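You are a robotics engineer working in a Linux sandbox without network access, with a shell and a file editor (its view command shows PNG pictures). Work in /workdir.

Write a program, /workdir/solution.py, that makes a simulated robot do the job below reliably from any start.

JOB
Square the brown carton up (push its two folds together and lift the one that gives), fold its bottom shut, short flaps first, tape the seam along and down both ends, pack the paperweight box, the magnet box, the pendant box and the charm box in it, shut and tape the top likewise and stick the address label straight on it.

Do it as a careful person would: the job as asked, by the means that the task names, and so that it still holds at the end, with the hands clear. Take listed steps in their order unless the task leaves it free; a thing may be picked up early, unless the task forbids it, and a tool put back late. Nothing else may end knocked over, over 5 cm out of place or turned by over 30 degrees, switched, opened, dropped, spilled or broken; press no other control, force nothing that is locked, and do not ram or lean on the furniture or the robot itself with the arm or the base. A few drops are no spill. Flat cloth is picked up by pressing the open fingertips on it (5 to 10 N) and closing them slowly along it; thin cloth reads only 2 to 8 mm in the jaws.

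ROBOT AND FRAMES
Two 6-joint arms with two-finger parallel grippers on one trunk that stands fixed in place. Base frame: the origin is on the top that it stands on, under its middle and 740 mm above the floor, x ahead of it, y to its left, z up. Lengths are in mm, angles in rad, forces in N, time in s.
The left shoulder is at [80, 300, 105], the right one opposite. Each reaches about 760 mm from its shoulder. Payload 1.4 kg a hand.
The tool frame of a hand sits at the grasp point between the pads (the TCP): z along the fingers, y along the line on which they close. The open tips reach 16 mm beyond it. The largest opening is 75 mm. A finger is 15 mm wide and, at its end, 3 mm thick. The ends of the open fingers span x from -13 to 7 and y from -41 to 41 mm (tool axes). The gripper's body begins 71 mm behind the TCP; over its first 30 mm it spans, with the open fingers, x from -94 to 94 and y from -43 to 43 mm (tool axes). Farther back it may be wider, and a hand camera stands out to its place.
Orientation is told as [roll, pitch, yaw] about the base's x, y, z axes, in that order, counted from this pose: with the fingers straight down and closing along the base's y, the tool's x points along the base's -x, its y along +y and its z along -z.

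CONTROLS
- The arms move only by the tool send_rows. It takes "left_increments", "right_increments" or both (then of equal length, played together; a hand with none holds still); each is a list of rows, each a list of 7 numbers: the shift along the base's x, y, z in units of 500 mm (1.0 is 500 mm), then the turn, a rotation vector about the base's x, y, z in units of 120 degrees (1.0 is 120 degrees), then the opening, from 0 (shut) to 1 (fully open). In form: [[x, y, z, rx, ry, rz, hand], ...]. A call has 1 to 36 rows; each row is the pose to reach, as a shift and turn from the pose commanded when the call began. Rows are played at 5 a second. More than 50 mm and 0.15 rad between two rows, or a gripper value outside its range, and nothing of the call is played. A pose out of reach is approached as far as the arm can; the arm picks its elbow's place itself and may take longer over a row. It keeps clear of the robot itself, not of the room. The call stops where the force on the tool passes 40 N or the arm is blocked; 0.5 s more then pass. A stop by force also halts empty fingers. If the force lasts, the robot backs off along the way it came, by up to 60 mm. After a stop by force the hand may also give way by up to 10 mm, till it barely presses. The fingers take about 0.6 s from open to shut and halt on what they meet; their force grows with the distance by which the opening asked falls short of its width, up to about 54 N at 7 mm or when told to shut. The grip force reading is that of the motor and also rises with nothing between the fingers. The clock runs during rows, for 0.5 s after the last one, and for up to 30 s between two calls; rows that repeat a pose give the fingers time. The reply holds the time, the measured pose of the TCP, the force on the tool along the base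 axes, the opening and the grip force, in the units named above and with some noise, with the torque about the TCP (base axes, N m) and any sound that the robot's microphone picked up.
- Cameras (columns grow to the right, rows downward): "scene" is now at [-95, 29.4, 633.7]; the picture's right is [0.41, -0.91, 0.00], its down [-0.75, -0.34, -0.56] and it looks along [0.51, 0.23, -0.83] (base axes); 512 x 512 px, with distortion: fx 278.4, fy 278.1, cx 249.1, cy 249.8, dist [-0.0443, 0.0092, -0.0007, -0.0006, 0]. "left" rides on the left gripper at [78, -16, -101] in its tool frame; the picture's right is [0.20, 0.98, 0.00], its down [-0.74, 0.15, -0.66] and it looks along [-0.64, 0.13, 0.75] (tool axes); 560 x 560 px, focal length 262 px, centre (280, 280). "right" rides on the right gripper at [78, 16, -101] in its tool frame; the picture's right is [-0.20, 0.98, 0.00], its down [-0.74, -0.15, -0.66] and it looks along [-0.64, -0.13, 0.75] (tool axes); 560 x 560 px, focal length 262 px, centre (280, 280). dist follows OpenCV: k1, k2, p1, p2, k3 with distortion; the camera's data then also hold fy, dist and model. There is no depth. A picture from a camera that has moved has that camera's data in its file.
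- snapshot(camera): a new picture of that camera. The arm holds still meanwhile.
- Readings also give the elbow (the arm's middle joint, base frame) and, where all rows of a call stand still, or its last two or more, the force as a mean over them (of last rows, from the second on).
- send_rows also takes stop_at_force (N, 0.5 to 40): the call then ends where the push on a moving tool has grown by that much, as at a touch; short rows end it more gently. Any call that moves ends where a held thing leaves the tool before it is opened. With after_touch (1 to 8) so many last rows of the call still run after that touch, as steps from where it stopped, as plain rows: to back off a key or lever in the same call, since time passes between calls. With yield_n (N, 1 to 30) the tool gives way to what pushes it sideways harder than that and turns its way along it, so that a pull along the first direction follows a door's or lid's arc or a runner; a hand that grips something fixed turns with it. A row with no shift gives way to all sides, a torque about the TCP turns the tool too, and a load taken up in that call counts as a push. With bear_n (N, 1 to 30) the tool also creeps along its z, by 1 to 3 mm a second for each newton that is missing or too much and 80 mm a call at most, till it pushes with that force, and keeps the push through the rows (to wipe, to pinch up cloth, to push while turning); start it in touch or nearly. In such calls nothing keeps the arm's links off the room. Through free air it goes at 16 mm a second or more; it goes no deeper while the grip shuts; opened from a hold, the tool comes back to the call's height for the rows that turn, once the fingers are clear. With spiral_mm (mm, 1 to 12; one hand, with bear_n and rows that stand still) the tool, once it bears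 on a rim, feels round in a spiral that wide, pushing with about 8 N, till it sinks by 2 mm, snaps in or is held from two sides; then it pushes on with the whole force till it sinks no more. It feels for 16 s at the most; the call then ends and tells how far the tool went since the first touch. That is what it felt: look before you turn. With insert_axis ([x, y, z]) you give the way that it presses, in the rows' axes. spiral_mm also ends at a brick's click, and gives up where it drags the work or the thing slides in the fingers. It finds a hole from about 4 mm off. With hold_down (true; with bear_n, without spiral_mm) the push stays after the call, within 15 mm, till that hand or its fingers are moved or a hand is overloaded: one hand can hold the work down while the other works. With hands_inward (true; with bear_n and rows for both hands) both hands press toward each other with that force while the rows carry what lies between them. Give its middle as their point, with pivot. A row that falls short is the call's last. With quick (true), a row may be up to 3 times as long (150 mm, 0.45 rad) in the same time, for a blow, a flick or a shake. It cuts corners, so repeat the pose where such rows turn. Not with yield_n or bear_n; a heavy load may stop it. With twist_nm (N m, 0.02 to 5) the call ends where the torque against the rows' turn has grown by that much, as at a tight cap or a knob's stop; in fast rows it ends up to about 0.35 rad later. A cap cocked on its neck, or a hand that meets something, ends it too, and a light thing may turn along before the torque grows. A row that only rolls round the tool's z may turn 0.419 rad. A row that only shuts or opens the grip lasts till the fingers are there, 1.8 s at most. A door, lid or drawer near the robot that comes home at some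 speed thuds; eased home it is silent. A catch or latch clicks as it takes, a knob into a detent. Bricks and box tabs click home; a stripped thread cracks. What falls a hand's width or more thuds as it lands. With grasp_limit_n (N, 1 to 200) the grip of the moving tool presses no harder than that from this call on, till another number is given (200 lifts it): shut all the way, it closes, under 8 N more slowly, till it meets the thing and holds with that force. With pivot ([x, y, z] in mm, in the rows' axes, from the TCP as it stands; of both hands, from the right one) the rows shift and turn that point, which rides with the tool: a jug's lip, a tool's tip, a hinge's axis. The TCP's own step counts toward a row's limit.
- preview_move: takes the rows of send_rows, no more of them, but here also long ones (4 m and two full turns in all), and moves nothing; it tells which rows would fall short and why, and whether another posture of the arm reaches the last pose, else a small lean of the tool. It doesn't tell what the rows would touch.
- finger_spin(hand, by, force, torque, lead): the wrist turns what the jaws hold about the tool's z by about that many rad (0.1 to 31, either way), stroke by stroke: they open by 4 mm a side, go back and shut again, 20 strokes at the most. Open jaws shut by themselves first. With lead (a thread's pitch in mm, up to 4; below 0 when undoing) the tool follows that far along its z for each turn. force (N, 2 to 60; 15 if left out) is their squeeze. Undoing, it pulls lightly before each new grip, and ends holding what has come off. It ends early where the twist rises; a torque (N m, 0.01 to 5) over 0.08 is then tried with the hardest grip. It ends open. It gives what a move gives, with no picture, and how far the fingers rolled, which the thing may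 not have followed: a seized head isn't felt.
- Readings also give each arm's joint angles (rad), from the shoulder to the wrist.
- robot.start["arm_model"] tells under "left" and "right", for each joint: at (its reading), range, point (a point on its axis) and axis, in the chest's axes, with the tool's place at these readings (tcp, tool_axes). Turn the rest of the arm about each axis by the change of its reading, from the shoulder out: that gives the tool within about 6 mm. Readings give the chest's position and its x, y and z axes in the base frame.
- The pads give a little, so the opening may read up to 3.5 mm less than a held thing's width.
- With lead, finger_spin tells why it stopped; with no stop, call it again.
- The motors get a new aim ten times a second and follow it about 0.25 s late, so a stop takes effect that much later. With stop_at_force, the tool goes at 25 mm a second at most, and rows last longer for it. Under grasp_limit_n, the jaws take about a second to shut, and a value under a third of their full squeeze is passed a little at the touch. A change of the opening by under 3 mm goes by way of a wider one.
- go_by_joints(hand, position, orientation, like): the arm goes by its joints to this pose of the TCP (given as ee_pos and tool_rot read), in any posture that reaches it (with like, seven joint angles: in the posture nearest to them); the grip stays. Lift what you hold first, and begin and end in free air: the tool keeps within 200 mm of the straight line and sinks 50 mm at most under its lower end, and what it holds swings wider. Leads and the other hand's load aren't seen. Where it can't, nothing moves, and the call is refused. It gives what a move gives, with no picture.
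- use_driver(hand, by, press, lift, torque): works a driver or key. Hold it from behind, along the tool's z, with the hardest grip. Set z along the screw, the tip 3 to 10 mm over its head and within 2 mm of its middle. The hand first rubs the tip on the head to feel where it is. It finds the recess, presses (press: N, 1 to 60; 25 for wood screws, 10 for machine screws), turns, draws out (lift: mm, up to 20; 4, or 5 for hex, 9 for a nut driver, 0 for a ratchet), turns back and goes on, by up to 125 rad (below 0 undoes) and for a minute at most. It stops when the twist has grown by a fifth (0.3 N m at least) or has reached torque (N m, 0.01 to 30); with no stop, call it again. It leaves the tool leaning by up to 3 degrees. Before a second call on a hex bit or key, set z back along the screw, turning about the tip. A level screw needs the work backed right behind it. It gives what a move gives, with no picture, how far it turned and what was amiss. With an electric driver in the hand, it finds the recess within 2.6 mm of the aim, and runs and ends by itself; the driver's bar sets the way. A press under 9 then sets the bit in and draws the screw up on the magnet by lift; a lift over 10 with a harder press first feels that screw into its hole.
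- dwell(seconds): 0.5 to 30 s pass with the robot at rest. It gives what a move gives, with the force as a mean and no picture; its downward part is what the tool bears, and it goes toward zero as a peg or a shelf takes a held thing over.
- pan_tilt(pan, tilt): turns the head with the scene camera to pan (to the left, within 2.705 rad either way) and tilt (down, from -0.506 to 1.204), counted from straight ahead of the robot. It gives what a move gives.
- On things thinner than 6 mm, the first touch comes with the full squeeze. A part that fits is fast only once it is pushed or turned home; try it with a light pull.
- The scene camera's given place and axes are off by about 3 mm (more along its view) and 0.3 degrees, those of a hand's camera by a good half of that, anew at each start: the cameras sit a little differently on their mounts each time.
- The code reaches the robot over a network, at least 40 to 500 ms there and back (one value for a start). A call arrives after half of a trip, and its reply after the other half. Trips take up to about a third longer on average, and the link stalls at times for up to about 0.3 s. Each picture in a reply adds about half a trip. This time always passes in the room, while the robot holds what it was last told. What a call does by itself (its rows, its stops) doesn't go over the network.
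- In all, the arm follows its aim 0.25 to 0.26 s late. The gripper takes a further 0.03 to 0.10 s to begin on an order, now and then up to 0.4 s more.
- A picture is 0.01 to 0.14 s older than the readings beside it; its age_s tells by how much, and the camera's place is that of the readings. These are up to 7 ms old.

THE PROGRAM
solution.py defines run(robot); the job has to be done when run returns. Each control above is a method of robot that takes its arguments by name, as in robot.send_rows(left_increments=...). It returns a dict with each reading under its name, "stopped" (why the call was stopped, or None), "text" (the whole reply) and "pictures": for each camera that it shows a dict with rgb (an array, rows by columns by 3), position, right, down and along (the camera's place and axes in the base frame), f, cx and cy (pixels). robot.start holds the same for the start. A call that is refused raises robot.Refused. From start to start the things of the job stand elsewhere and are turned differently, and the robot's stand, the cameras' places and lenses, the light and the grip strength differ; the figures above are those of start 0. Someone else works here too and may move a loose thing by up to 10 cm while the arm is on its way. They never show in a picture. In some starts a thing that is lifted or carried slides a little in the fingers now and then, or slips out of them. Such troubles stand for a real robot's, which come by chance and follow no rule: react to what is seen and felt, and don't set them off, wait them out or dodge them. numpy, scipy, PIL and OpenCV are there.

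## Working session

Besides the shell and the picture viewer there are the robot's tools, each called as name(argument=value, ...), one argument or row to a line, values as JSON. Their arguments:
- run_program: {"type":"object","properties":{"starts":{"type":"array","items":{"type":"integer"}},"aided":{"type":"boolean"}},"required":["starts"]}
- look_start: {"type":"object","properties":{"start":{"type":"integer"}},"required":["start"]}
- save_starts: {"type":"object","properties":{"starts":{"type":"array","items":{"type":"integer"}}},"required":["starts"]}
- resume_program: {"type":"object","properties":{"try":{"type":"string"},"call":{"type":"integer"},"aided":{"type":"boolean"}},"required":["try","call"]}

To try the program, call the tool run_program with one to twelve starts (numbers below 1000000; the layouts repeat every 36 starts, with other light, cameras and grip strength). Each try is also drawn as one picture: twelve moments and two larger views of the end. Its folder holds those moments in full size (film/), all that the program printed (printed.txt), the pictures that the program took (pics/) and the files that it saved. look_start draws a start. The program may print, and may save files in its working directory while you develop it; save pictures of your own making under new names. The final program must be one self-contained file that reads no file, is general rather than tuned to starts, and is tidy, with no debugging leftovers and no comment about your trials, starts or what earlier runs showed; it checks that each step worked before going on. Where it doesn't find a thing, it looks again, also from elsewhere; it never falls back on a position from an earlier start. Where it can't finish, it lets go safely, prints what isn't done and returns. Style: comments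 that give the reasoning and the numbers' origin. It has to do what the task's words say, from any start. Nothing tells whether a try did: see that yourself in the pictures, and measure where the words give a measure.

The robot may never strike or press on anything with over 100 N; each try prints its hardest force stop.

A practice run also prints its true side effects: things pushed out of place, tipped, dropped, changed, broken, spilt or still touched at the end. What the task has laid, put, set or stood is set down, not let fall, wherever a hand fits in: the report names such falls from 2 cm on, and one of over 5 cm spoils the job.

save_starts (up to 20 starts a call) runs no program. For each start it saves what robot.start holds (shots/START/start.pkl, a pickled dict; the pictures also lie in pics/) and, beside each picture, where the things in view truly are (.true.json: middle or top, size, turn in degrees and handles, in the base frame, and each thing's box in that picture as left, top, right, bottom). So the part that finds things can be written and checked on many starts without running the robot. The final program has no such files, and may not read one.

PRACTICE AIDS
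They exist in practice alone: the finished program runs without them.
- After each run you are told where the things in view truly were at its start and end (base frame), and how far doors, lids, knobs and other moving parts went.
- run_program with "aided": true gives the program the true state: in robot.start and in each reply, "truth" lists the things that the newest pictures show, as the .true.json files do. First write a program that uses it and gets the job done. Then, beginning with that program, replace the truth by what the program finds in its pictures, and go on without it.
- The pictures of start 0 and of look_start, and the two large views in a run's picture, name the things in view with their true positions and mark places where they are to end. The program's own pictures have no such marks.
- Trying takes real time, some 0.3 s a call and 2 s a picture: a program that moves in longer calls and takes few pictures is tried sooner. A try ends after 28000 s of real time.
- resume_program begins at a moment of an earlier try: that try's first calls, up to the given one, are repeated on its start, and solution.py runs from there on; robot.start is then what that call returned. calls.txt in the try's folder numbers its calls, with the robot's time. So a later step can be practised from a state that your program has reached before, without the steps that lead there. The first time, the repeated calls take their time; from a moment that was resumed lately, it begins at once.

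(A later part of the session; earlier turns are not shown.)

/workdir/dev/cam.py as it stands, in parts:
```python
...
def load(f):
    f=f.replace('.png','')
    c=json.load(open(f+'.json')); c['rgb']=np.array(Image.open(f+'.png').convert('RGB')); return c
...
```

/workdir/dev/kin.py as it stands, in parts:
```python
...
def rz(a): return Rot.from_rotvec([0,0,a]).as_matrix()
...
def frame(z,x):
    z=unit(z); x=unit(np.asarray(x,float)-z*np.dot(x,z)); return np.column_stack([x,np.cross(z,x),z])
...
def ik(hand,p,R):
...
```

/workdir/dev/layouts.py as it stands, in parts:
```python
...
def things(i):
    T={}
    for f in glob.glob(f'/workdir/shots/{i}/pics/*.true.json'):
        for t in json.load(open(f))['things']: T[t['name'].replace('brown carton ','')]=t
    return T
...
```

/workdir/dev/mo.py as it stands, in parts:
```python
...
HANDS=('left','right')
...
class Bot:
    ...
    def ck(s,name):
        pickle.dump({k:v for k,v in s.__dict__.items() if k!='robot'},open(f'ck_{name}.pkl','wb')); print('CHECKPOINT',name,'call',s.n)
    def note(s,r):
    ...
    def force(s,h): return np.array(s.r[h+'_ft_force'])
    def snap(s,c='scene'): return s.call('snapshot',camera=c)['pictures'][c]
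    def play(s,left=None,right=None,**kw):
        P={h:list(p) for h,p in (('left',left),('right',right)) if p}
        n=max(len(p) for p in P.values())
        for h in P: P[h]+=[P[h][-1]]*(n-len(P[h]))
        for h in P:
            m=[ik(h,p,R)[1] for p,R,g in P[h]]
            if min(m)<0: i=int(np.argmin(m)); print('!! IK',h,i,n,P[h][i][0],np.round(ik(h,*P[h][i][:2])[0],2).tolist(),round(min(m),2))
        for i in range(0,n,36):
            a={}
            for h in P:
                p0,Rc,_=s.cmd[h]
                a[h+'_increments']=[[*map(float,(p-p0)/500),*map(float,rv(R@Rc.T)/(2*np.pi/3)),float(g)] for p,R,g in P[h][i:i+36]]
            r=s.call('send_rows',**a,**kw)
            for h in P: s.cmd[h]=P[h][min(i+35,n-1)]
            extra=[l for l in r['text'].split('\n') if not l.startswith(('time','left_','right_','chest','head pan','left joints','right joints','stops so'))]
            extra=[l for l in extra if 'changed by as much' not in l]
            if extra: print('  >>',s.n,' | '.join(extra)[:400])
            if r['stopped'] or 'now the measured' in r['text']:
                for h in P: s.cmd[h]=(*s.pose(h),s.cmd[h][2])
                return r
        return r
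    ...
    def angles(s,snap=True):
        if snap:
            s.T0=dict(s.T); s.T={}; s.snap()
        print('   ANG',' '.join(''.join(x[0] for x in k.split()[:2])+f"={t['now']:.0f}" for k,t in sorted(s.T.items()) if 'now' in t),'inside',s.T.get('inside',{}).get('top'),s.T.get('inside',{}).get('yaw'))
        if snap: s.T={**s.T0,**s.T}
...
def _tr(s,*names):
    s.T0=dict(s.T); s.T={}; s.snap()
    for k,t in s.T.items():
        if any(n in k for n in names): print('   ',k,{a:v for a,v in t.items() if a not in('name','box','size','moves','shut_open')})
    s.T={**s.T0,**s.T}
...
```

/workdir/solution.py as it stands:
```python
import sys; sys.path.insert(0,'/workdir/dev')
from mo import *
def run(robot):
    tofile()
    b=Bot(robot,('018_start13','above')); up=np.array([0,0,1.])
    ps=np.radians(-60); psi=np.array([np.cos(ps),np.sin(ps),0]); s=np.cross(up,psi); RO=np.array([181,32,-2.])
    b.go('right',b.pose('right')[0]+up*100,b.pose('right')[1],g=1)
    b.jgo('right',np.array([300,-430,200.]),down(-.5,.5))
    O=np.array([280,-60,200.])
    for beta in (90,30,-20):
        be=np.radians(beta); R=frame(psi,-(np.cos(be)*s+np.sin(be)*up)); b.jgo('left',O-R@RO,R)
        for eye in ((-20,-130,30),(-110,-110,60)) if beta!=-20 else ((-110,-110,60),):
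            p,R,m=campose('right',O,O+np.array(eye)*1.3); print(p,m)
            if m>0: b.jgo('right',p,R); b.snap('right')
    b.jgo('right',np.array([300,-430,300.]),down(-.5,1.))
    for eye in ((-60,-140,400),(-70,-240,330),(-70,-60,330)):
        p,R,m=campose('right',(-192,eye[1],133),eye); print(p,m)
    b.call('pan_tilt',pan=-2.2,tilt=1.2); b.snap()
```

View /workdir/pics/m.png

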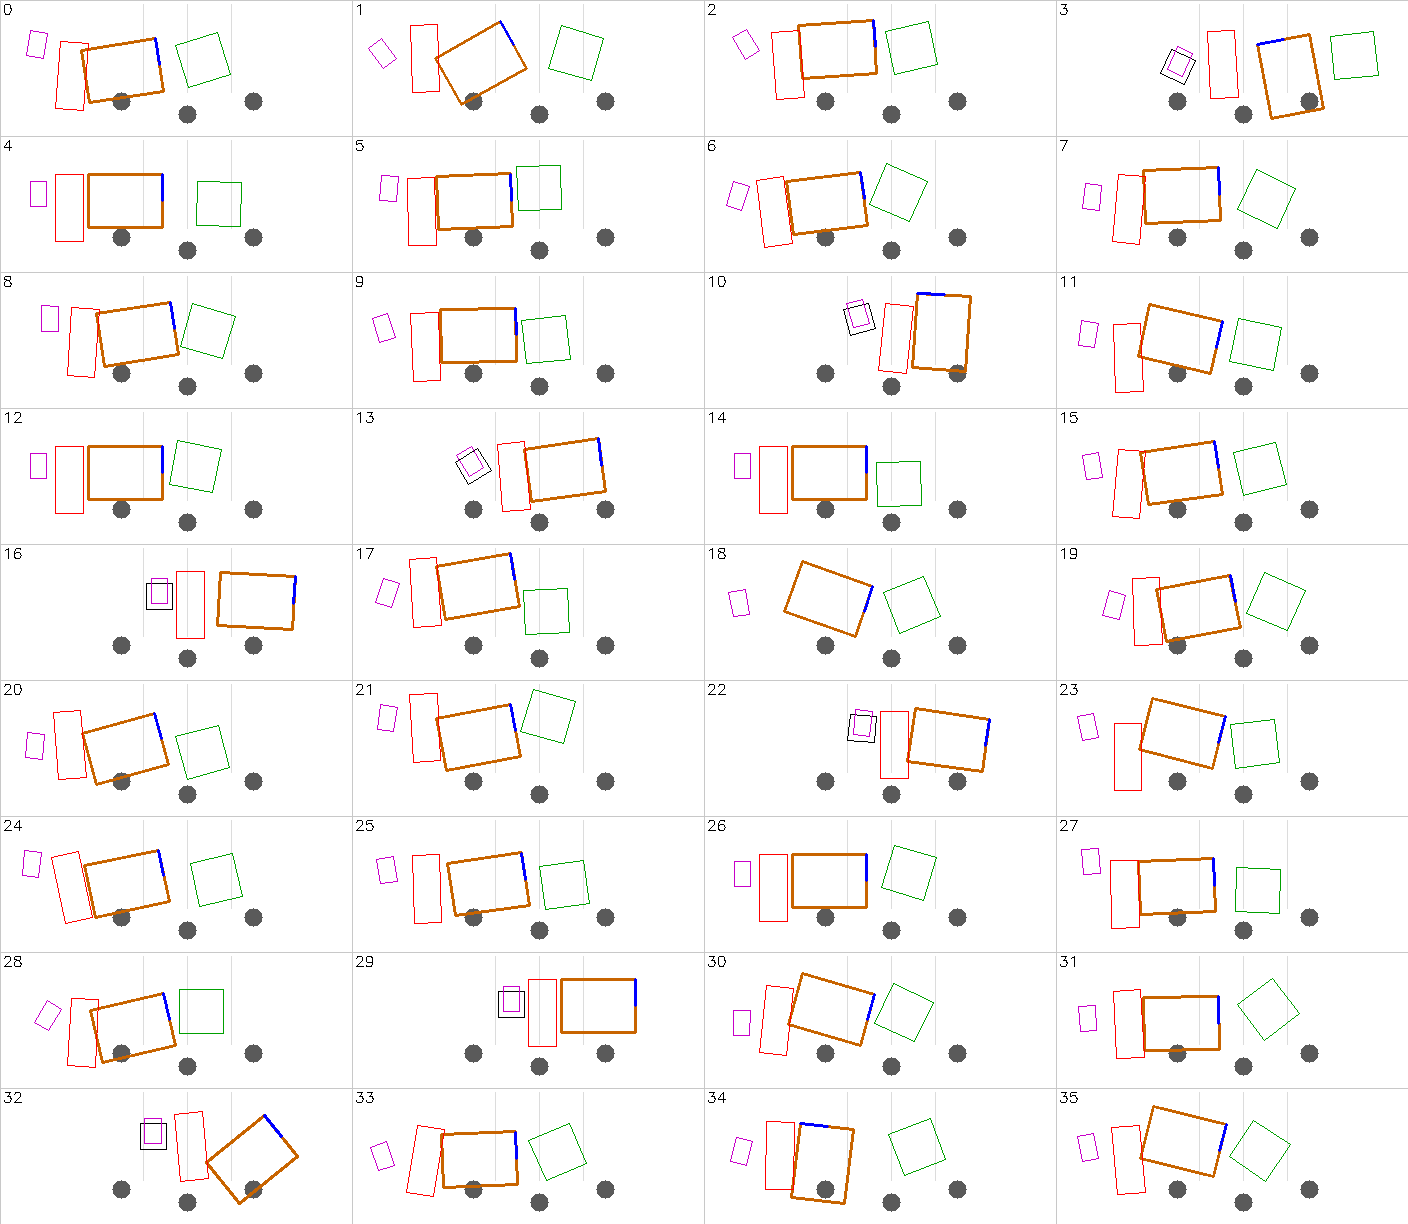

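```bash
cd /workdir
cat > dev/f1.py <<'E'
import sys; sys.path.insert(0,'/workdir/dev')
from mo import *
import itertools
up=np.array([0,0,1.])
def sq(h,C,half,c,phi,side,yaw=0):
    n=np.array([0,-1. if h=='left' else 1,0]); f=np.radians(phi); c=np.radians(c)
    o=np.array([np.sin(f),0,-np.cos(f)]); z=np.cos(c)*n+np.sin(c)*o; x=side*(-np.sin(c)*n+np.cos(c)*o)
    Z=rz(np.radians(yaw)); R=Z@frame(z,x); return C-Z@n*half-16*R[:,2],R
for yw in (-120,-60):
 for name,half,z0,z1,sg in (('F1',104,74,120,1),('F2',74,120,104,-1),('F3',74,104,65,-1)):
  for yaw in (0,-10):
   for h in HANDS:
    res=[]
    for c,p0,side in itertools.product((30,40,50,60),range(-40,21,10),(1,-1)):
        m=9; 
        for t in np.linspace(0,1,7):
            phi=p0+90*(t if sg>0 else 1-t); C=np.array([290,yw,z0+(z1-z0)*t+50*np.sin(np.pi*t)])
            p,R=sq(h,C,half,c,phi,side,yaw); m=min(m,ik(h,p,R)[1])
        res.append((round(float(m),2),c,p0,side))
    print(yw,name,yaw,h,sorted(res)[::-1][:4],[r for r in sorted(res)[::-1] if r[1]<=40][:1])
E
python dev/f1.py
```

```text
-120 F1 0 left [(0.49, 50, -30, 1), (0.48, 40, -40, 1), (0.46, 60, -20, 1), (0.41, 60, -10, 1)] [(0.48, 40, -40, 1)]
-120 F1 0 right [(0.15, 50, -20, -1), (0.15, 40, -20, -1), (0.14, 40, -10, -1), (0.13, 30, -20, -1)] [(0.15, 40, -20, -1)]
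-120 F1 -10 left [(0.39, 40, -30, 1), (0.36, 30, -40, 1), (0.35, 30, -30, 1), (0.34, 50, -20, 1)] [(0.39, 40, -30, 1)]
-120 F1 -10 right [(0.17, 30, -30, -1), (0.16, 40, -30, -1), (0.15, 30, -20, -1), (0.13, 50, -30, -1)] [(0.17, 30, -30, -1)]
-120 F2 0 left [(0.51, 60, -10, 1), (0.49, 50, -20, 1), (0.49, 40, -40, 1), (0.47, 40, -30, 1)] [(0.49, 40, -40, 1)]
-120 F2 0 right [(0.12, 30, -10, -1), (0.11, 40, -20, -1), (0.11, 30, -20, -1), (0.07, 50, -20, -1)] [(0.12, 30, -10, -1)]
-120 F2 -10 left [(0.41, 30, -30, 1), (0.39, 40, -30, 1), (0.36, 40, -20, 1), (0.36, 30, -40, 1)] [(0.41, 30, -30, 1)]
-120 F2 -10 right [(0.15, 30, -30, -1), (0.12, 40, -30, -1), (0.08, 60, -20, 1), (0.08, 50, -30, -1)] [(0.15, 30, -30, -1)]
-120 F3 0 left [(0.56, 50, -30, 1), (0.51, 60, -10, 1), (0.49, 60, -20, 1), (0.49, 40, -40, 1)] [(0.49, 40, -40, 1)]
-120 F3 0 right [(0.17, 30, -20, -1), (0.15, 30, -30, -1), (0.14, 40, -30, -1), (0.12, 50, -30, -1)] [(0.17, 30, -20, -1)]
-120 F3 -10 left [(0.43, 40, -30, 1), (0.42, 60, -10, 1), (0.4, 50, -20, 1), (0.38, 30, -30, 1)] [(0.43, 40, -30, 1)]
-120 F3 -10 right [(0.21, 30, -40, -1), (0.16, 60, -30, 1), (0.16, 40, -40, -1), (0.13, 30, -30, -1)] [(0.21, 30, -40, -1)]
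-60 F1 0 left [(0.35, 40, -40, 1), (0.32, 50, -30, 1), (0.31, 60, -20, 1), (0.27, 30, -40, 1)] [(0.35, 40, -40, 1)]
-60 F1 0 right [(0.22, 30, -30, -1), (0.19, 40, -30, -1), (0.17, 30, -20, -1), (0.15, 50, -30, -1)] [(0.22, 30, -30, -1)]
-60 F1 -10 left [(0.28, 30, -20, -1), (0.28, 30, -30, -1), (0.28, 30, -40, -1), (0.26, 40, -30, -1)] [(0.28, 30, -20, -1)]
-60 F1 -10 right [(0.2, 60, -30, 1), (0.18, 50, -30, 1), (0.18, 30, -40, 1), (0.17, 40, -40, 1)] [(0.18, 30, -40, 1)]
-60 F2 0 left [(0.41, 40, -40, 1), (0.35, 50, -30, 1), (0.33, 60, -20, 1), (0.32, 30, -40, 1)] [(0.41, 40, -40, 1)]
-60 F2 0 right [(0.19, 30, -30, -1), (0.14, 40, -30, -1), (0.11, 50, -30, -1), (0.11, 40, -30, 1)] [(0.19, 30, -30, -1)]
-60 F2 -10 left [(0.27, 30, -30, 1), (0.24, 50, -20, 1), (0.24, 40, -30, 1), (0.24, 30, -40, 1)] [(0.27, 30, -30, 1)]
-60 F2 -10 right [(0.2, 50, -30, 1), (0.19, 40, -40, 1), (0.17, 60, -20, 1), (0.16, 30, -40, 1)] [(0.19, 40, -40, 1)]
-60 F3 0 left [(0.37, 60, -20, 1), (0.36, 50, -30, 1), (0.36, 40, -40, 1), (0.3, 50, -40, 1)] [(0.36, 40, -40, 1)]
-60 F3 0 right [(0.24, 30, -40, -1), (0.18, 40, -40, -1), (0.15, 30, -30, -1), (0.14, 30, -40, 1)] [(0.24, 30, -40, -1)]
-60 F3 -10 left [(0.34, 30, -40, 1), (0.28, 60, -20, 1), (0.27, 40, -30, 1), (0.23, 30, -30, 1)] [(0.34, 30, -40, 1)]
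-60 F3 -10 right [(0.25, 60, -30, 1), (0.23, 50, -40, 1), (0.18, 40, -40, 1), (0.14, 50, -30, 1)] [(0.18, 40, -40, 1)]
```

```bash
cd /workdir; cat runs/010_start13/solution.py; cat runs/010_start13/log.txt | cut -c1-170 | head -50; sed -n 1,30p runs/011_start13/solution.py
```

```text
import sys; sys.path.insert(0,'/workdir/dev')
from mo import *
def run(robot):
    tofile()
    b=Bot(robot,('009_start13','dragged'))
    def cart():
        ins=b.T['inside']; a=np.radians(ins['yaw']); u=np.array([np.cos(a),np.sin(a),0]); w=np.array([np.sin(a),-np.cos(a),0])
        c=np.array(ins['top']); c[2]=0; c=c-w*45.5
        return a,u,w,c-u*100,c+u*240
    def attempt(leanB,leanA,hB,hA,F):
        a,u,w,A,B=cart()
        print('ATTEMPT',leanB,leanA,hB,hA,F)
        R={'left':down(a-np.pi/2,np.radians(leanB),a+np.pi),'right':down(a-np.pi/2,np.radians(leanA),a)}
        d={'left':-u,'right':u}; tip={'left':B+u*16,'right':A-u*16}; hh={'left':hB,'right':hA}
        b.play(**{h:b.line(h,tip[h]+[0,0,40]-R[h][:,2]*16,R[h]) for h in HANDS})
        b.play(**{h:b.line(h,tip[h]+[0,0,12]-R[h][:,2]*16,R[h]) for h in HANDS})
        Z={}
        for h in HANDS:
            b.go(h,b.cmd[h][0]-[0,0,30],step=4,stop_at_force=4)
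            z=Z[h]=b.pose(h)[0][2]
            if hh[h]:
                p=b.pose(h)[0]+[0,0,hh[h]]
                b.go(h,p+[0,0,3]); b.settle(h,p,R[h],1)
        P0={h:b.pose(h) for h in HANDS}
        b.play(**{h:b.line(h,b.cmd[h][0]+d[h]*24,step=5) for h in HANDS})
        P={h:(b.pose(h)[0],R[h]) for h in HANDS}
        print('  heights',[round(P[h][0][2]-Z[h],1) for h in HANDS])
        b.play(**{h:b.line(h,*loaded(h,*P[h],d[h]*10),n=5) for h in HANDS})
        d0=np.linalg.norm(b.pose('left')[0]-b.pose('right')[0])
        P['left']=(P['left'][0]+[0,0,25],R['left'])
        for f in (10,15,20,F):
            b.play(**{h:b.line(h,*loaded(h,*P[h],d[h]*f),n=5) for h in HANDS}); 
            dd=d0-np.linalg.norm(b.pose('left')[0]-b.pose('right')[0])
            print('  F',f,'closer',round(dd,1),b.pose('left')[0],b.force('left'),b.pose('right')[0],b.force('right'))
            if dd>15: break
        b.angles()
        if b.T['left wall']['now']>4: return True
        b.play(**{h:b.line(h,*P0[h],step=25,turn=.1) for h in HANDS}); b.angles()
    for a in [(40,40,0,0,24),(40,40,3,0,24),(40,40,5,0,24),(40,40,7,0,24)]:
        if attempt(*a): break
    b.ck('pop')
ATTEMPT 40 40 0 0 24
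  heights [np.float64(0.5), np.float64(-1.0)]
  F 10 closer 0.3 [234.1 -25.1  31.9] [-1.8 10.3 -3. ] [ 254.  -381.5   19.6] [ 0.1 -8.3  0.3]
  F 15 closer 1.7 [233.4 -26.   34.7] [-1.9 15.3 -2.4] [ 254.3 -380.8   19.7] [ -0.3 -12.7   0. ]
  F 20 closer 5.0 [232.6 -27.5  36.7] [-1.9 18.6  0.3] [ 253.5 -379.    19.9] [  1.7 -16.6  -0.1]
!! IK right 4 5 [ 236.  -304.    84.4] [-0.6, 0.45, 2.01, 1.59, -0.78, -0.76] -0.05
  >> 16 right hand out of reach, approached as far as the arm can: row 2 (row 2: joint 4 at its end (1 is at the shoulder); short by 4.0 mm and 0.017 rad)
  F 24 closer 5.7 [232.5 -27.9  37.2] [-2.3 21.3 -0.5] [ 253.2 -378.6   19.7] [  1.2 -18.6   2. ]
   ANG bb=0 bt=0 bw=178 fb=0 ft=0 lb=0 lt=0 lw=2 inside [293.0, -280.0, 80.0] 93.0
!! IK right 0 6 [ 239.  -319.7   73.6] [-0.62, 0.45, 1.98, 1.55, -0.73, -0.77] -0.01
   ANG bb=0 bt=0 bw=178 fb=0 ft=0 lb=0 lt=0 lw=2 inside [293.0, -275.0, 74.0] 93.0
ATTEMPT 40 40 3 0 24
  heights [np.float64(4.5), np.float64(-0.6)]
  F 10 closer -0.3 [234.6 -32.   36. ] [-0.4  8.  -2.1] [ 257.7 -389.6   21.3] [-1.  -7.2  0.1]
  F 15 closer 3.0 [233.1 -33.9  40. ] [-1.7 12.5 -0.8] [ 257.8 -387.9   21.7] [  0.5 -11.8   0.2]
!! IK right 4 5 [ 242.3 -324.5   72.5] [-0.63, 0.48, 1.95, 1.57, -0.73, -0.79] -0.03
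  >> 30 right hand out of reach, approached as far as the arm can: row 4 (row 4: joint 4 at its end (1 is at the shoulder); short by 4.0 mm and 0.017 rad)
  F 20 closer 4.6 [232.8 -35.3  43.8] [-1.5 16.9 -0.1] [ 258.  -387.4   21.7] [  0.6 -16.3  -0.3]
!! IK right 4 5 [ 241.5 -313.7   85.1] [-0.62, 0.48, 1.96, 1.62, -0.77, -0.78] -0.08
  >> 31 right hand out of reach, approached as far as the arm can: row 2 (row 2: joint 4 at its end (1 is at the shoulder); short by 4.0 mm and 0.017 rad)
  F 24 closer 6.4 [232.8 -36.2  46.1] [ 0.2 17.5  1.8] [ 256.7 -386.4   21.1] [  2.3 -19.1   0.9]
   ANG bb=0 bt=0 bw=167 fb=0 ft=0 lb=0 lt=0 lw=13 rt=-0 inside [292.0, -281.0, 74.0] 94.0
CHECKPOINT pop call 32
import sys; sys.path.insert(0,'/workdir/dev')
from mo import *
def run(robot):
    tofile()
    b=Bot(robot,('010_start13','pop'))
    a=np.radians(94); u=np.array([np.cos(a),np.sin(a),0]); up=np.array([0,0,1.])
    RL=down(a-np.pi/2,np.radians(40),a+np.pi); RR=down(a-np.pi/2,np.radians(40),a)
    pl=b.pose('left')[0]; pr=b.pose('right')[0]; t0=np.radians(13.4)
    def at(t): return pl+140*((np.cos(t)-np.cos(t0))*u+(np.sin(t)-np.sin(t0))*up)
    b.cmd['right']=(*b.cmd['right'][:2],0)
    b.play(left=b.line('left',*loaded('left',pl,RL,-u*8),n=5),right=b.line('right',*loaded('right',pr,RR,u*8),n=5)); b.show(); b.angles()
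    for t,f in [(25,4),(40,2),(60,1.5),(75,1),(90,1)]:
        R=down(a-np.pi/2,np.radians(40+t*.2),a+np.pi)
        b.play(left=b.line('left',*loaded('left',at(np.radians(t))+[0,0,5-t*.15],R,-u*f),n=6),right=b.line('right',*loaded('right',pr,RR,u*f),n=6)); b.show(tag=str(t)); b.angles()
    b.snap('left'); b.snap('right')
    b.ck('up')
    b.go('left',b.cmd['left'][0]+u*60); b.angles()
    b.call('dwell',seconds=5); b.angles()
    b.ck('free')
```

```bash
cd /workdir; mkdir -p src; cat > src/a_core.py <<'E'
import numpy as np
import cv2
from scipy import ndimage, optimize
from scipy.spatial.transform import Rotation

# ---------------------------------------------------------------- geometry (mm, rad, N)

HANDS = ('left', 'right')
X, Y, UP = np.eye(3)
DEG = np.pi / 180
POINTING_DOWN = np.diag([-1., 1., -1.])     # the tool's axes at roll = pitch = yaw = 0


class Trouble(Exception):
    """A step didn't work."""


def vec(*a):
    return np.array(a, float)


def norm(v):
    return float(np.linalg.norm(v))


def unit(v):
    return np.asarray(v, float) / norm(v)


def heading(a):
    return vec(np.cos(a), np.sin(a), 0)


def angle_of(v):
    return float(np.arctan2(v[1], v[0]))


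def wrap(a, period=2 * np.pi):
    return (a + period / 2) % period - period / 2


def turn(v):
    """Rotation matrix of a rotation vector."""
    return cv2.Rodrigues(np.asarray(v, float))[0]


def turn_of(R):
    return Rotation.from_matrix(R).as_rotvec()


def frame(z, x):
    """Axes with this z, and with x as near to the given one as can be."""
    z = unit(z)
    x = unit(x - z * (z @ x))
    return np.column_stack([x, np.cross(z, x), z])


def down(yaw, lean=0., toward=None):
    """Fingers down and closing across yaw, the tips leaning out toward a heading (yaw unless given)."""
    toward = yaw if toward is None else toward
    return turn(-lean * heading(toward + np.pi / 2)) @ turn(yaw * UP) @ POINTING_DOWN


# ---------------------------------------------------------------- the arms

# Link lengths and joint ranges are those of robot.start["arm_model"], with both arms in one sign convention.
BASE = {'left': vec(60, 300, 105), 'right': vec(60, -300, 105)}
UPPER_ARM, FOREARM, FOREARM_BEND, WRIST = 264., 252.2, 0.2402, 74.
TCP_FROM_WRIST = vec(44, 0, 166.2)
LOW = vec(-2.583, -1.536, 0.035, -1.536, -1.536, -2.059)
HIGH = vec(2.583, 2.059, 3.054, 1.536, 1.536, 2.059)
STIFFNESS = vec(80, 80, 80, 10, 10, 10) * 1000      # N mm per rad: joint lag against the torque read
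TIP = vec(0, 0, 16)                                 # the fingertips in the tool frame


def chain(hand, q):
    """TCP, tool axes, and a point on and the axis of each joint."""
    A = turn(q[0] * UP)
    shoulder = BASE[hand] + 20 * A[:, 0]
    elbow = shoulder + A @ turn(q[1] * Y) @ UP * UPPER_ARM
    pitch = elbow + A @ turn((q[1] + q[2] - FOREARM_BEND) * Y) @ UP * FOREARM
    H = A @ turn((q[1] + q[2] + q[3]) * Y)
    wrist = pitch + WRIST * H[:, 2]
    R = H @ turn(q[4] * X) @ turn(q[5] * UP)
    points = np.array([BASE[hand], shoulder, elbow, pitch, wrist, wrist])
    axes = np.array([UP, A[:, 1], A[:, 1], A[:, 1], H[:, 0], R[:, 2]])
    return wrist + R @ TCP_FROM_WRIST, R, points, axes


def joints_for(hand, p, R):
    """The joint angles for a pose, and how far they are from the ends of their ranges (below 0: out of reach)."""
    d = p - R @ TCP_FROM_WRIST - BASE[hand]
    yaw = angle_of(d)
    M = turn(-yaw * UP) @ R
    pitch = (np.arctan2(M[0, 2], M[2, 2]) + np.pi / 4) % (2 * np.pi) - np.pi / 4
    out, up = np.hypot(d[0], d[1]) - 20 - WRIST * np.sin(pitch), d[2] - WRIST * np.cos(pitch)
    reach = np.hypot(out, up)
    bend = np.arccos(np.clip((reach ** 2 - UPPER_ARM ** 2 - FOREARM ** 2) / (2 * UPPER_ARM * FOREARM), -1, 1))
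    shoulder = np.arctan2(out, up) - np.arctan2(FOREARM * np.sin(bend), UPPER_ARM + FOREARM * np.cos(bend))
    elbow = bend + FOREARM_BEND
    q = vec(yaw, shoulder, elbow, pitch - shoulder - elbow, np.arcsin(np.clip(-M[1, 2], -1, 1)),
            np.arctan2(M[1, 0], M[1, 1]))
    return q, min((q - LOW).min(), (HIGH - q).min(), (UPPER_ARM + FOREARM - reach) / 100)


def torques(hand, q, force, at):
    """Joint torques with which the arm pushes with force at a point of the tool."""
    p, R, points, axes = chain(hand, q)
    return np.cross(axes, p + R @ at - points) @ force


def bearing(hand, p):
    return angle_of(p - BASE[hand])


class Aim:
    """Where a point of the tool (the fingertips unless given) is to be, the tool's axes, the opening in mm (None:
    as it is) and the force with which that point is to push there."""

    def __init__(self, p, R, gap=None, push=(0, 0, 0), at=TIP):
        self.p, self.R, self.gap, self.push, self.at = np.array(p, float), R, gap, np.array(push, float), at

    def but(self, shift=0., **changes):
        a = Aim(self.p + shift, self.R, self.gap, self.push, self.at)
        a.__dict__.update(changes)
        return a

    def back(self, by):
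        """The same, drawn back along the fingers and not pushing."""
        return self.but(-by * self.R[:, 2], push=np.zeros(3))


class Arms:
    """Moves both arms. The joints are springs of known stiffness, so a force is had by commanding the joints
    beyond the pose by torque / stiffness, and a surface is felt by how far the tool stays behind."""

    def __init__(self, robot):
        self.robot, self.reply = robot, robot.start
        self.aim = {h: Aim(self.point(h), self.axes(h), 75.) for h in HANDS}
        self.sent = {h: joints_for(h, self.point(h, 0 * X), self.axes(h))[0] for h in HANDS}
        self.load = dict.fromkeys(HANDS)            # weight of a held tool and where in the tool frame it acts

    def call(self, name, **arguments):
        self.reply = getattr(self.robot, name)(**arguments)
        return self.reply

    def axes(self, hand):
        return Rotation.from_euler('xyz', self.reply[hand + '_tool_rot']).as_matrix() @ POINTING_DOWN

    def point(self, hand, at=TIP):
        return np.array(self.reply[hand + '_ee_pos']) + self.axes(hand) @ at

    def gap(self, hand):
        return self.reply[hand + '_gripper_width']

    def force(self, hand):
        return np.array(self.reply[hand + '_ft_force'])

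    def command(self, hand, aim):
        q, margin = joints_for(hand, aim.p - aim.R @ aim.at, aim.R)
        if margin < -0.1:
            raise Trouble(f'the {hand} hand cannot reach {aim.p.round()} {q.round(2)}')
        torque = torques(hand, q, aim.push, aim.at)
        if self.load[hand]:
            torque = torque + torques(hand, q, self.load[hand][0] * UP, self.load[hand][1])
        return np.clip(q + torque / STIFFNESS, LOW + .02, HIGH - .02)

    def between(self, hand, start, q0, end, t, by_joints):
        if by_joints:
            return q0 + t * (self.command(hand, end) - q0)
        p0 = start.p + start.R @ (end.at - start.at)
        R = turn(t * turn_of(end.R @ start.R.T)) @ start.R
        return self.command(hand, Aim(p0 + t * (end.p - p0), R, None, start.push + t * (end.push - start.push), end.at))

    def move(self, left=None, right=None, speed=150., spin=.65, by_joints=False, rest=0):
        """Takes each hand through an aim or a list of aims; the two lists are kept in step. Speeds are per
        second; rest is a number of rows for which the last pose is kept."""
        ways = {h: w if isinstance(w, list) else [w] for h, w in zip(HANDS, (left, right)) if w is not None}
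        rows, last = {h: [] for h in ways}, dict(self.sent)
        for i in range(max(map(len, ways.values()))):
            ends = {h: w[min(i, len(w) - 1)] for h, w in ways.items()}
            ends = {h: a if a.gap is not None else a.but(gap=self.aim[h].gap) for h, a in ends.items()}
            count = 1
            while True:
                part = {h: [self.between(h, self.aim[h], last[h], ends[h], (k + 1) / count, by_joints)
                            for k in range(count)] for h in ways}
                over = max(self.excess(h, [last[h]] + part[h], speed, spin) for h in ways)
                if over <= 1:
                    break
                if count > 150:
                    raise Trouble('the way to a pose passes a twist of the wrist')
                count = max(count + 1, int(np.ceil(count * over)))
            for h in ways:
                gaps = np.linspace(self.aim[h].gap, ends[h].gap, count + 1)[1:]
                rows[h] += zip(part[h], gaps)
                self.aim[h], last[h] = ends[h], part[h][-1]
        self.play({h: r + r[-1:] * rest for h, r in rows.items()})

    @staticmethod
    def excess(hand, qs, speed, spin):
        """The longest of these rows, in parts of what is allowed (five rows a second, 50 mm and 0.15 rad at most)."""
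        poses = [chain(hand, q)[:2] for q in qs]
        return max(max(norm(b[0] - a[0]) / min(speed / 5, 49), norm(turn_of(b[1] @ a[1].T)) / min(spin / 5, .148))
                   for a, b in zip(poses, poses[1:]))

    def play(self, rows):
        for first in range(0, len(next(iter(rows.values()))), 36):
            arguments = {}
            for h, r in rows.items():
                p0, R0 = chain(h, self.sent[h])[:2]
                arguments[h + '_increments'] = [
                    [*((p - p0) / 500).tolist(), *(turn_of(R @ R0.T) / (120 * DEG)).tolist(), float(gap / 75)]
                    for (p, R, _, _), gap in ((chain(h, q), gap) for q, gap in r[first:first + 36])]
                self.sent[h] = r[first:first + 36][-1][0]
            reply = self.call('send_rows', **arguments)
            if reply['stopped'] or 'out of reach' in reply['text']:
                why = reply['stopped'] or next(s for s in reply['text'].split('\n') if 'out of reach' in s)
                for h in rows:
                    self.relax(h)
                raise Trouble(f'a move ended early ({why})')

    def relax(self, hand):
        """After a call that ended early, makes the commanded pose a known one again: where the hand is."""
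        self.aim[hand] = Aim(self.point(hand), self.axes(hand), self.aim[hand].gap)
        self.sent[hand] = self.command(hand, self.aim[hand])
        p, R = chain(hand, self.sent[hand])[:2]
        try:
            self.call('go_by_joints', hand=hand, position=p.tolist(),
                      orientation=Rotation.from_matrix(R @ POINTING_DOWN).as_euler('xyz').tolist())
        except self.robot.Refused:
            self.sent[hand] = joints_for(hand, self.point(hand, 0 * X), self.axes(hand))[0]

    def grip(self, hand, gap):
        self.move(**{hand: self.aim[hand].but(gap=gap)}, rest=3)
E
cat > dev/dv.py <<'E'
"""dev harness: loads src/*.py into this namespace; checkpoints, truth"""
import glob,pickle,sys,os,time,traceback
for _f in sorted(glob.glob('/workdir/src/[a-z]_*.py')): exec(compile(open(_f).read(),_f,'exec'),globals())
np.set_printoptions(precision=1,suppress=True,linewidth=220)
class Spy:
    def __init__(s,robot,n=0,T=None):
        s._r=robot; s.start=robot.start; s.Refused=robot.Refused; s.n=n; s.T=T or {}; s.fresh={}; s.note(robot.start)
    def note(s,r):
        if r.get('pictures') or r is s.start:
            s.fresh={t['name'].replace('brown carton ',''):t for t in r.get('truth',[]) or []}; s.T.update(s.fresh)
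    def __getattr__(s,name):
        def f(**kw):
            r=getattr(s._r,name)(**kw); s.n+=1; s.note(r)
            ex=[l for l in r['text'].split('\n') if l and not l.startswith(('time','left_','right_','chest','head pan','left joints','right joints','stops so')) and 'changed by as much' not in l and name!='snapshot']
            if ex: print('  >>',s.n,' | '.join(ex)[:300])
            return r
        return f
def begin(robot,cls,resume=None):
    sys.stdout=open('log.txt','w',buffering=1)
    if resume:
        d=glob.glob(f'/workdir/runs/{int(resume[0]):03d}_*')[0]
        st=pickle.load(open(f'{d}/ck_{resume[1]}.pkl','rb'))
        spy=Spy(robot,st.pop('_n'),st.pop('_T')); b=cls.__new__(cls); b.__dict__.update(st); b.robot=spy
    else: b=cls(Spy(robot))
    return b
def ck(b,name):
    d={k:v for k,v in b.__dict__.items() if k!='robot' and not callable(v)}; d['_n']=b.robot.n; d['_T']=b.robot.T
    pickle.dump(d,open(f'ck_{name}.pkl','wb')); print('CHECKPOINT',name,'call',b.robot.n,'t',b.reply['time'])
def show(b,*hs,tag=''):
    for h in hs or HANDS:
        a=b.aim[h]; p=b.point(h,a.at)
        print(f' [{b.robot.n}] {tag} {h[0]} at',p,'off',p-a.p,turn_of(b.axes(h)@a.R.T)/DEG,'F',b.force(h),'gap',b.gap(h))
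def snap(b,cam='scene'): return b.call('snapshot',camera=cam)['pictures'][cam]
def angles(b,tag='',cam='scene'):
    snap(b,cam); T=b.robot.fresh
    c=T.get('brown carton',{})
    print('   ANG',tag,' '.join(''.join(x[0] for x in k.split()[:2])+f"={t['now']:.0f}" for k,t in sorted(T.items()) if 'now' in t),'| front',c.get('centre'),c.get('yaw'),c.get('tilt'),'inside',T.get('inside',{}).get('top'),T.get('inside',{}).get('yaw'))
def tr(b,*names,cam='scene'):
    if cam: snap(b,cam)
    for k,t in b.robot.fresh.items():
        if any(n in k for n in names): print('   ',k,{a:v for a,v in t.items() if a not in('name','box','size','moves','shut_open')})
def guard(f):
    def g(robot):
        try: f(robot)
        except Exception: traceback.print_exc(file=sys.stdout)
    return g
E
cat > dev/ex1.py <<'E'
from dv import *
def flat(b):
    t=b.robot.T['inside']; a=t['yaw']*DEG; u=heading(a); w=heading(a-np.pi/2)
    return vec(*t['top'][:2],0)-45.5*w,a,u,w
PARK={'left':Aim([230,470,200],down(.8,.6)),'right':Aim([230,-470,200],down(-.8,.6))}
def gun_aim(c,a): return Aim(vec(*c[:2],12)-40*heading(a)-18*heading(a+np.pi/2),down(a+np.pi),60)
def park_gun(b):
    g=b.robot.T['red tape gun']; A=gun_aim(g['centre'],g['yaw']*DEG); B=gun_aim([230,480],np.pi)
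    b.move(left=A.but(90*UP),by_joints=True); b.move(left=A,speed=100); b.grip('left',0)
    b.load['left']=(4.5,vec(45,0,0))
    b.move(left=[A.but(110*UP,gap=0),B.but(110*UP,gap=0)]); b.move(left=B.but(gap=0),speed=80)
    b.load['left']=None; b.grip('left',60); b.move(left=B.but(110*UP))
def drag(b,c1,a1):
    c,a,u,w=flat(b)
    def pose(c,a,z,f):
        u=heading(a); m=c+70*u
        return {h:Aim(m+s*100*u+z*UP,down(a-np.pi/2,.25,bearing(h,m)),70,-f*UP) for h,s in zip(HANDS,(1,-1))}
    b.move(**pose(c,a,80,0),by_joints=True); b.move(**pose(c,a,10,0),speed=100); b.move(**pose(c,a,10,7)); show(b)
    b.move(**pose(c1,a1,10,7),speed=80); show(b); b.move(**pose(c1,a1,10,0)); b.move(**pose(c1,a1,70,0))
def pop(b,gap=7,lean=45):
    c,a,u,w=flat(b); A,B=c-100*u,c+240*u
    dirs={'left':a+np.pi+15*DEG,'right':a-25*DEG}; inw={'left':-u,'right':u}
    R={h:down(dirs[h]+(np.pi/2 if h=='left' else -np.pi/2),(lean if h=='left' else 42)*DEG,dirs[h]) for h in HANDS}
    aim={'left':Aim(B+22*u+4*UP,R['left'],gap),'right':Aim(A-18*u+2*UP,R['right'],0)}
    b.move(**{h:aim[h].but(50*UP) for h in HANDS},by_joints=True)
    b.move(**{h:aim[h].but(push=-4*UP) for h in HANDS},speed=80); show(b)
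    for h in HANDS: aim[h].p[2]=b.point(h)[2]
    b.move(**{h:aim[h].but(28*inw[h],push=-2*UP+2*inw[h]) for h in HANDS},speed=40); show(b)
    P={h:b.point(h) for h in HANDS}; d0=norm(P['left']-P['right']); print('d0',d0)
    def at(t,f,lift=0):
        t=t*DEG; pb=P['left']+140*((np.cos(t)-1)*u+np.sin(t)*UP)+lift*UP; d=unit(pb-P['right'])
        return dict(left=aim['left'].but(p=pb,push=-f*d),right=aim['right'].but(p=P['right'],push=f*d-1*UP))
    def theta(): return np.arccos(np.clip(((340-d0+norm(b.point('left')-b.point('right')))**2-200**2-140**2)/56000,-1,1))/DEG
    b.move(**at(0,10)); 
    for f in (12,16,20,24):
        b.move(**at(0,f,25),speed=100); print(f,'theta',theta()); show(b); angles(b)
        if theta()>25: break
    for t,f in ((30,14),(50,10),(70,8),(90,6)):
        b.move(**at(t,f,4),speed=100); print(t,'theta',theta()); show(b); angles(b)
    b.P=P
E
cat > solution.py <<'E'
import sys; sys.path.insert(0,'/workdir/dev')
from ex1 import *
@guard
def run(robot):
    b=begin(robot,Arms)
    b.call('pan_tilt',pan=-.3,tilt=.95)
    park_gun(b); tr(b,'gun')
    drag(b,vec(295,-190,0),np.pi/2); angles(b); ck(b,'dragged')
    pop(b); ck(b,'up')
E
```

```text
(no output)
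```

run_program(
  starts=[13],
  aided=true,
)

```text
start 13: the program ran to its end; ended at 30 s after 16 calls; force stops 0; side effects: none; picture: runs/022_start13/film.png
truly, at the start (base frame, mm): brown carton middle [247.0, -187.0, 2.0], turned 98.0 degrees; paperweight box middle [182.0, -502.0, 28.0], turned -129.0 degrees; brown carton inside top [292.0, -181.0, 74.0], turned 98.0 degrees; magnet box middle [115.0, -576.0, 28.0], turned -137.0 degrees; pendant box middle [257.0, -568.0, 28.0], turned -134.0 degrees; charm box middle [190.0, -643.0, 28.0], turned -126.0 degrees; address label middle [277.0, 312.0, 75.0], turned 121.0 degrees; brown carton left bottom flap middle [333.0, -205.0, 8.0], turned to 0.0 degrees (shut 90.0, open 0.0); label feeder middle [254.0, 299.0, 38.0], turned 121.0 degrees; brown carton front bottom flap middle [333.0, -175.0, 2.0], turned to 0.0 degrees (shut 90.0, open 0.0); brown carton left wall middle [252.0, -217.0, 8.0], turned to 2.0 degrees (shut 90.0, open 0.0); brown carton left top flap middle [170.0, -229.0, 8.0], turned to 0.0 degrees (shut 90.0, open 0.0); brown carton front top flap middle [162.0, -199.0, 2.0], turned to 0.0 degrees (shut 90.0, open 0.0); red tape gun middle [208.0, 115.0, 29.0], turned -175.0 degrees; brown carton back bottom flap middle [313.0, -37.0, 11.0], turned to 0.0 degrees (shut 90.0, open 0.0); brown carton back wall middle [228.0, -49.0, 11.0], turned to 178.0 degrees (shut 90.0, open 0.0)
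truly, at the end (base frame, mm): brown carton middle [273.0, -191.0, 2.0], turned 89.0 degrees; paperweight box middle [182.0, -502.0, 28.0], turned -129.0 degrees; brown carton inside top [318.0, -191.0, 74.0], turned 89.0 degrees; magnet box middle [115.0, -576.0, 28.0], turned -137.0 degrees; pendant box middle [257.0, -568.0, 28.0], turned -134.0 degrees; address label middle [277.0, 312.0, 75.0], turned 121.0 degrees; brown carton back wall middle [275.0, -51.0, 11.0], turned to 178.0 degrees (shut 90.0, open 0.0); brown carton left wall middle [273.0, -221.0, 8.0], turned to 2.0 degrees (shut 90.0, open 0.0); brown carton left bottom flap middle [356.0, -222.0, 8.0], turned to 0.0 degrees (shut 90.0, open 0.0); brown carton back bottom flap middle [361.0, -52.0, 11.0], turned to 0.0 degrees (shut 90.0, open 0.0); brown carton front bottom flap middle [360.0, -192.0, 2.0], turned to 0.1 degrees (shut 90.0, open 0.0); brown carton back top flap middle [189.0, -50.0, 11.0], turned to 0.0 degrees (shut 90.0, open 0.0); brown carton left top flap middle [191.0, -220.0, 8.0], turned to 0.0 degrees (shut 90.0, open 0.0); brown carton front top flap middle [187.0, -190.0, 2.0], turned to 0.1 degrees (shut 90.0, open 0.0); label feeder middle [254.0, 299.0, 38.0], turned 121.0 degrees; goods board middle [186.0, -572.0, 4.0], turned -132.0 degrees
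truly, parts that move: brown carton left bottom flap turns from 90 (shut) to 0 (open) degrees: 0 at the start, 0 to 0 on the way, 0 at the end; brown carton front bottom flap turns from 90 (shut) to 0 (open) degrees: 0 at the start, 0 to 0.1 on the way, 0.1 at the end; brown carton left wall turns from 90 (shut) to 0 (open) degrees: 2 at the start, 2 to 2 on the way, 2 at the end; brown carton left top flap turns from 90 (shut) to 0 (open) degrees: 0 at the start, 0 to 0 on the way, 0 at the end; brown carton front top flap turns from 90 (shut) to 0 (open) degrees: 0 at the start, 0 to 0.1 on the way, 0.1 at the end; brown carton back bottom flap turns from 90 (shut) to 0 (open) degrees: 0 at the start, 0 to 0 on the way, 0 at the end; brown carton back wall turns from 90 (shut) to 0 (open) degrees: 178 at the start, 178 to 178 on the way, 178 at the end; brown carton back top flap turns from 90 (shut) to 0 (open) degrees: 0 at the start, 0 to 0 on the way, 0 at the end
```

```bash
cd /workdir; dev/log
```

```text
/workdir/runs/022_start13 19:41
  >> 5 the left upper arm leant on something, up to 19 N
    red tape gun {'centre': [219.0, 487.0, 29.0], 'yaw': -180.0, 'tilt': 0, 'foot_top_z': [0.0, 58.0], 'handles': [[312.0, 505.0, 29.0]]}
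 [12]  l at [226.7 -24.3  19.2] off [ 2.5 -0.3  9.2] [-0.1 -0.8 -0.1] F [-0.6  2.6 12.5] gap 69.5
 [12]  r at [ 254.3 -223.6   13.7] off [ 2.2 -1.6  3.7] [-0.7 -0.6 -0. ] F [1.3 0.  7.8] gap 69.9
 [13]  l at [257.8 -23.4  20.2] off [-37.2  -3.4  10.2] [-1.3  7.  -0.7] F [-7.5  0.9 11.9] gap 69.4
 [13]  r at [ 268.8 -224.8   12. ] off [-26.2  -4.8   2. ] [-1.5  5.3 -0.2] F [-6.8  1.3 13.6] gap 70.0
   ANG  bb=0 bt=0 bw=178 fb=0 ft=0 lb=0 lt=0 lw=2 | front [273.0, -191.0, 2.0] 89.0 0 inside None None
Traceback (most recent call last):
  File "/workdir/dev/dv.py", line 44, in g
    try: f(robot)
         ~^^^^^^^
  File "solution.py", line 8, in run
    drag(b,vec(295,-190,0),np.pi/2); angles(b); ck(b,'dragged')
                                                ~~^^^^^^^^^^^^^
  File "/workdir/dev/dv.py", line 28, in ck
    pickle.dump(d,open(f'ck_{name}.pkl','wb')); print('CHECKPOINT',name,'call',b.robot.n,'t',b.reply['time'])
                                                                                             ~~~~~~~^^^^^^^^
KeyError: 'time'
```

```bash
cd /workdir; python - <<'E'
import re
p='src/a_core.py'; s=open(p).read()
s=s.replace("""    def axes(self, hand):""","""    def picture(self, camera):
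        return self.robot.snapshot(camera=camera)['pictures'][camera]

    def axes(self, hand):""")
open(p,'w').write(s)
p='dev/dv.py'; s=open(p).read()
s=s.replace("def snap(b,cam='scene'): return b.call('snapshot',camera=cam)['pictures'][cam]","def snap(b,cam='scene'): return b.picture(cam)")
open(p,'w').write(s)
p='dev/ex1.py'; s=open(p).read()
s=s.replace("""    t=b.robot.T['inside']; a=t['yaw']*DEG; u=heading(a); w=heading(a-np.pi/2)
    return vec(*t['top'][:2],0)-45.5*w,a,u,w""","""    t=b.robot.fresh.get('brown carton') or b.robot.fresh['inside']; a=t['yaw']*DEG; u=heading(a); w=heading(a-np.pi/2)
    return vec(*t['top'][:2],0)-45.5*w if 'top' in t else vec(*t['centre'][:2],0),a,u,w""")
s=s.replace("b.move(left=[A.but(110*UP,gap=0),B.but(110*UP,gap=0)])","b.move(left=[A.but(110*UP,gap=0),A.but(110*UP+130*X,gap=0),B.but(110*UP+110*X,gap=0),B.but(110*UP,gap=0)])")
s=s.replace("""    b.move(**pose(c1,a1,10,7),speed=80); show(b); b.move(**pose(c1,a1,10,0)); b.move(**pose(c1,a1,70,0))""","""    goal=pose(c1,a1,10,5); b.move(**goal,speed=80)
    for _ in range(2): b.move(**{h:b.aim[h].but((goal[h].p-b.point(h))*vec(1,1,0)) for h in HANDS},speed=80)
    show(b); b.move(**{h:goal[h].but(p=b.point(h),push=0*X) for h in HANDS}); b.move(**pose(c1,a1,70,0))""").replace("b.move(**pose(c,a,10,7))","b.move(**pose(c,a,10,5))")
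open(p,'w').write(s)
E
sed -i "s/park_gun(b); tr(b,'gun')/park_gun(b); b.move(**PARK,by_joints=True); tr(b,'gun')/; s/np.pi\/2); angles(b); ck/np.pi\/2); b.move(**PARK,by_joints=True); angles(b); ck/" solution.py
```

```text
(no output)
```

run_program(
  starts=[13],
  aided=true,
)

```text
start 13: the program ran to its end; ended at 54 s after 25 calls; force stops 1, the hardest at 40 N; side effects: none; picture: runs/023_start13/film.png
truly, at the start (base frame, mm): brown carton middle [247.0, -187.0, 2.0], turned 98.0 degrees; paperweight box middle [182.0, -502.0, 28.0], turned -129.0 degrees; brown carton inside top [292.0, -181.0, 74.0], turned 98.0 degrees; magnet box middle [115.0, -576.0, 28.0], turned -137.0 degrees; pendant box middle [257.0, -568.0, 28.0], turned -134.0 degrees; charm box middle [190.0, -643.0, 28.0], turned -126.0 degrees; address label middle [277.0, 312.0, 75.0], turned 121.0 degrees; brown carton left bottom flap middle [333.0, -205.0, 8.0], turned to 0.0 degrees (shut 90.0, open 0.0); label feeder middle [254.0, 299.0, 38.0], turned 121.0 degrees; brown carton front bottom flap middle [333.0, -175.0, 2.0], turned to 0.0 degrees (shut 90.0, open 0.0); brown carton left wall middle [252.0, -217.0, 8.0], turned to 2.0 degrees (shut 90.0, open 0.0); brown carton left top flap middle [170.0, -229.0, 8.0], turned to 0.0 degrees (shut 90.0, open 0.0); brown carton front top flap middle [162.0, -199.0, 2.0], turned to 0.0 degrees (shut 90.0, open 0.0); red tape gun middle [208.0, 115.0, 29.0], turned -175.0 degrees; brown carton back bottom flap middle [313.0, -37.0, 11.0], turned to 0.0 degrees (shut 90.0, open 0.0); brown carton back wall middle [228.0, -49.0, 11.0], turned to 178.0 degrees (shut 90.0, open 0.0)
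truly, at the end (base frame, mm): brown carton middle [285.0, -191.0, 2.0], turned 88.0 degrees; brown carton inside top [330.0, -193.0, 74.0], turned 88.0 degrees; magnet box middle [115.0, -576.0, 28.0], turned -137.0 degrees; charm box middle [190.0, -643.0, 28.0], turned -126.0 degrees; address label middle [277.0, 312.0, 75.0], turned 121.0 degrees; brown carton left wall middle [284.0, -221.0, 8.0], turned to 2.0 degrees (shut 90.0, open 0.0); brown carton left top flap middle [202.0, -218.0, 8.0], turned to 0.0 degrees (shut 90.0, open 0.0); brown carton back wall middle [290.0, -51.0, 11.0], turned to 178.0 degrees (shut 90.0, open 0.0); brown carton left bottom flap middle [366.0, -224.0, 8.0], turned to 0.0 degrees (shut 90.0, open 0.0); brown carton back top flap middle [204.0, -48.0, 11.0], turned to 0.0 degrees (shut 90.0, open 0.0); brown carton front top flap middle [199.0, -188.0, 2.0], turned to 0.1 degrees (shut 90.0, open 0.0); brown carton back bottom flap middle [376.0, -54.0, 11.0], turned to 0.0 degrees (shut 90.0, open 0.0); brown carton front bottom flap middle [371.0, -194.0, 2.0], turned to 0.1 degrees (shut 90.0, open 0.0); label feeder middle [254.0, 299.0, 38.0], turned 121.0 degrees; goods board middle [186.0, -572.0, 4.0], turned -132.0 degrees; red tape gun middle [229.0, 491.0, 29.0], turned -178.0 degrees
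truly, parts that move: brown carton left bottom flap turns from 90 (shut) to 0 (open) degrees: 0 at the start, 0 to 0 on the way, 0 at the end; brown carton front bottom flap turns from 90 (shut) to 0 (open) degrees: 0 at the start, 0 to 0.1 on the way, 0.1 at the end; brown carton left wall turns from 90 (shut) to 0 (open) degrees: 2 at the start, 2 to 2 on the way, 2 at the end; brown carton left top flap turns from 90 (shut) to 0 (open) degrees: 0 at the start, 0 to 0 on the way, 0 at the end; brown carton front top flap turns from 90 (shut) to 0 (open) degrees: 0 at the start, 0 to 0.1 on the way, 0.1 at the end; brown carton back bottom flap turns from 90 (shut) to 0 (open) degrees: 0 at the start, 0 to 0 on the way, 0 at the end; brown carton back wall turns from 90 (shut) to 0 (open) degrees: 178 at the start, 178 to 178 on the way, 178 at the end; brown carton back top flap turns from 90 (shut) to 0 (open) degrees: 0 at the start, 0 to 0 on the way, 0 at the end
```

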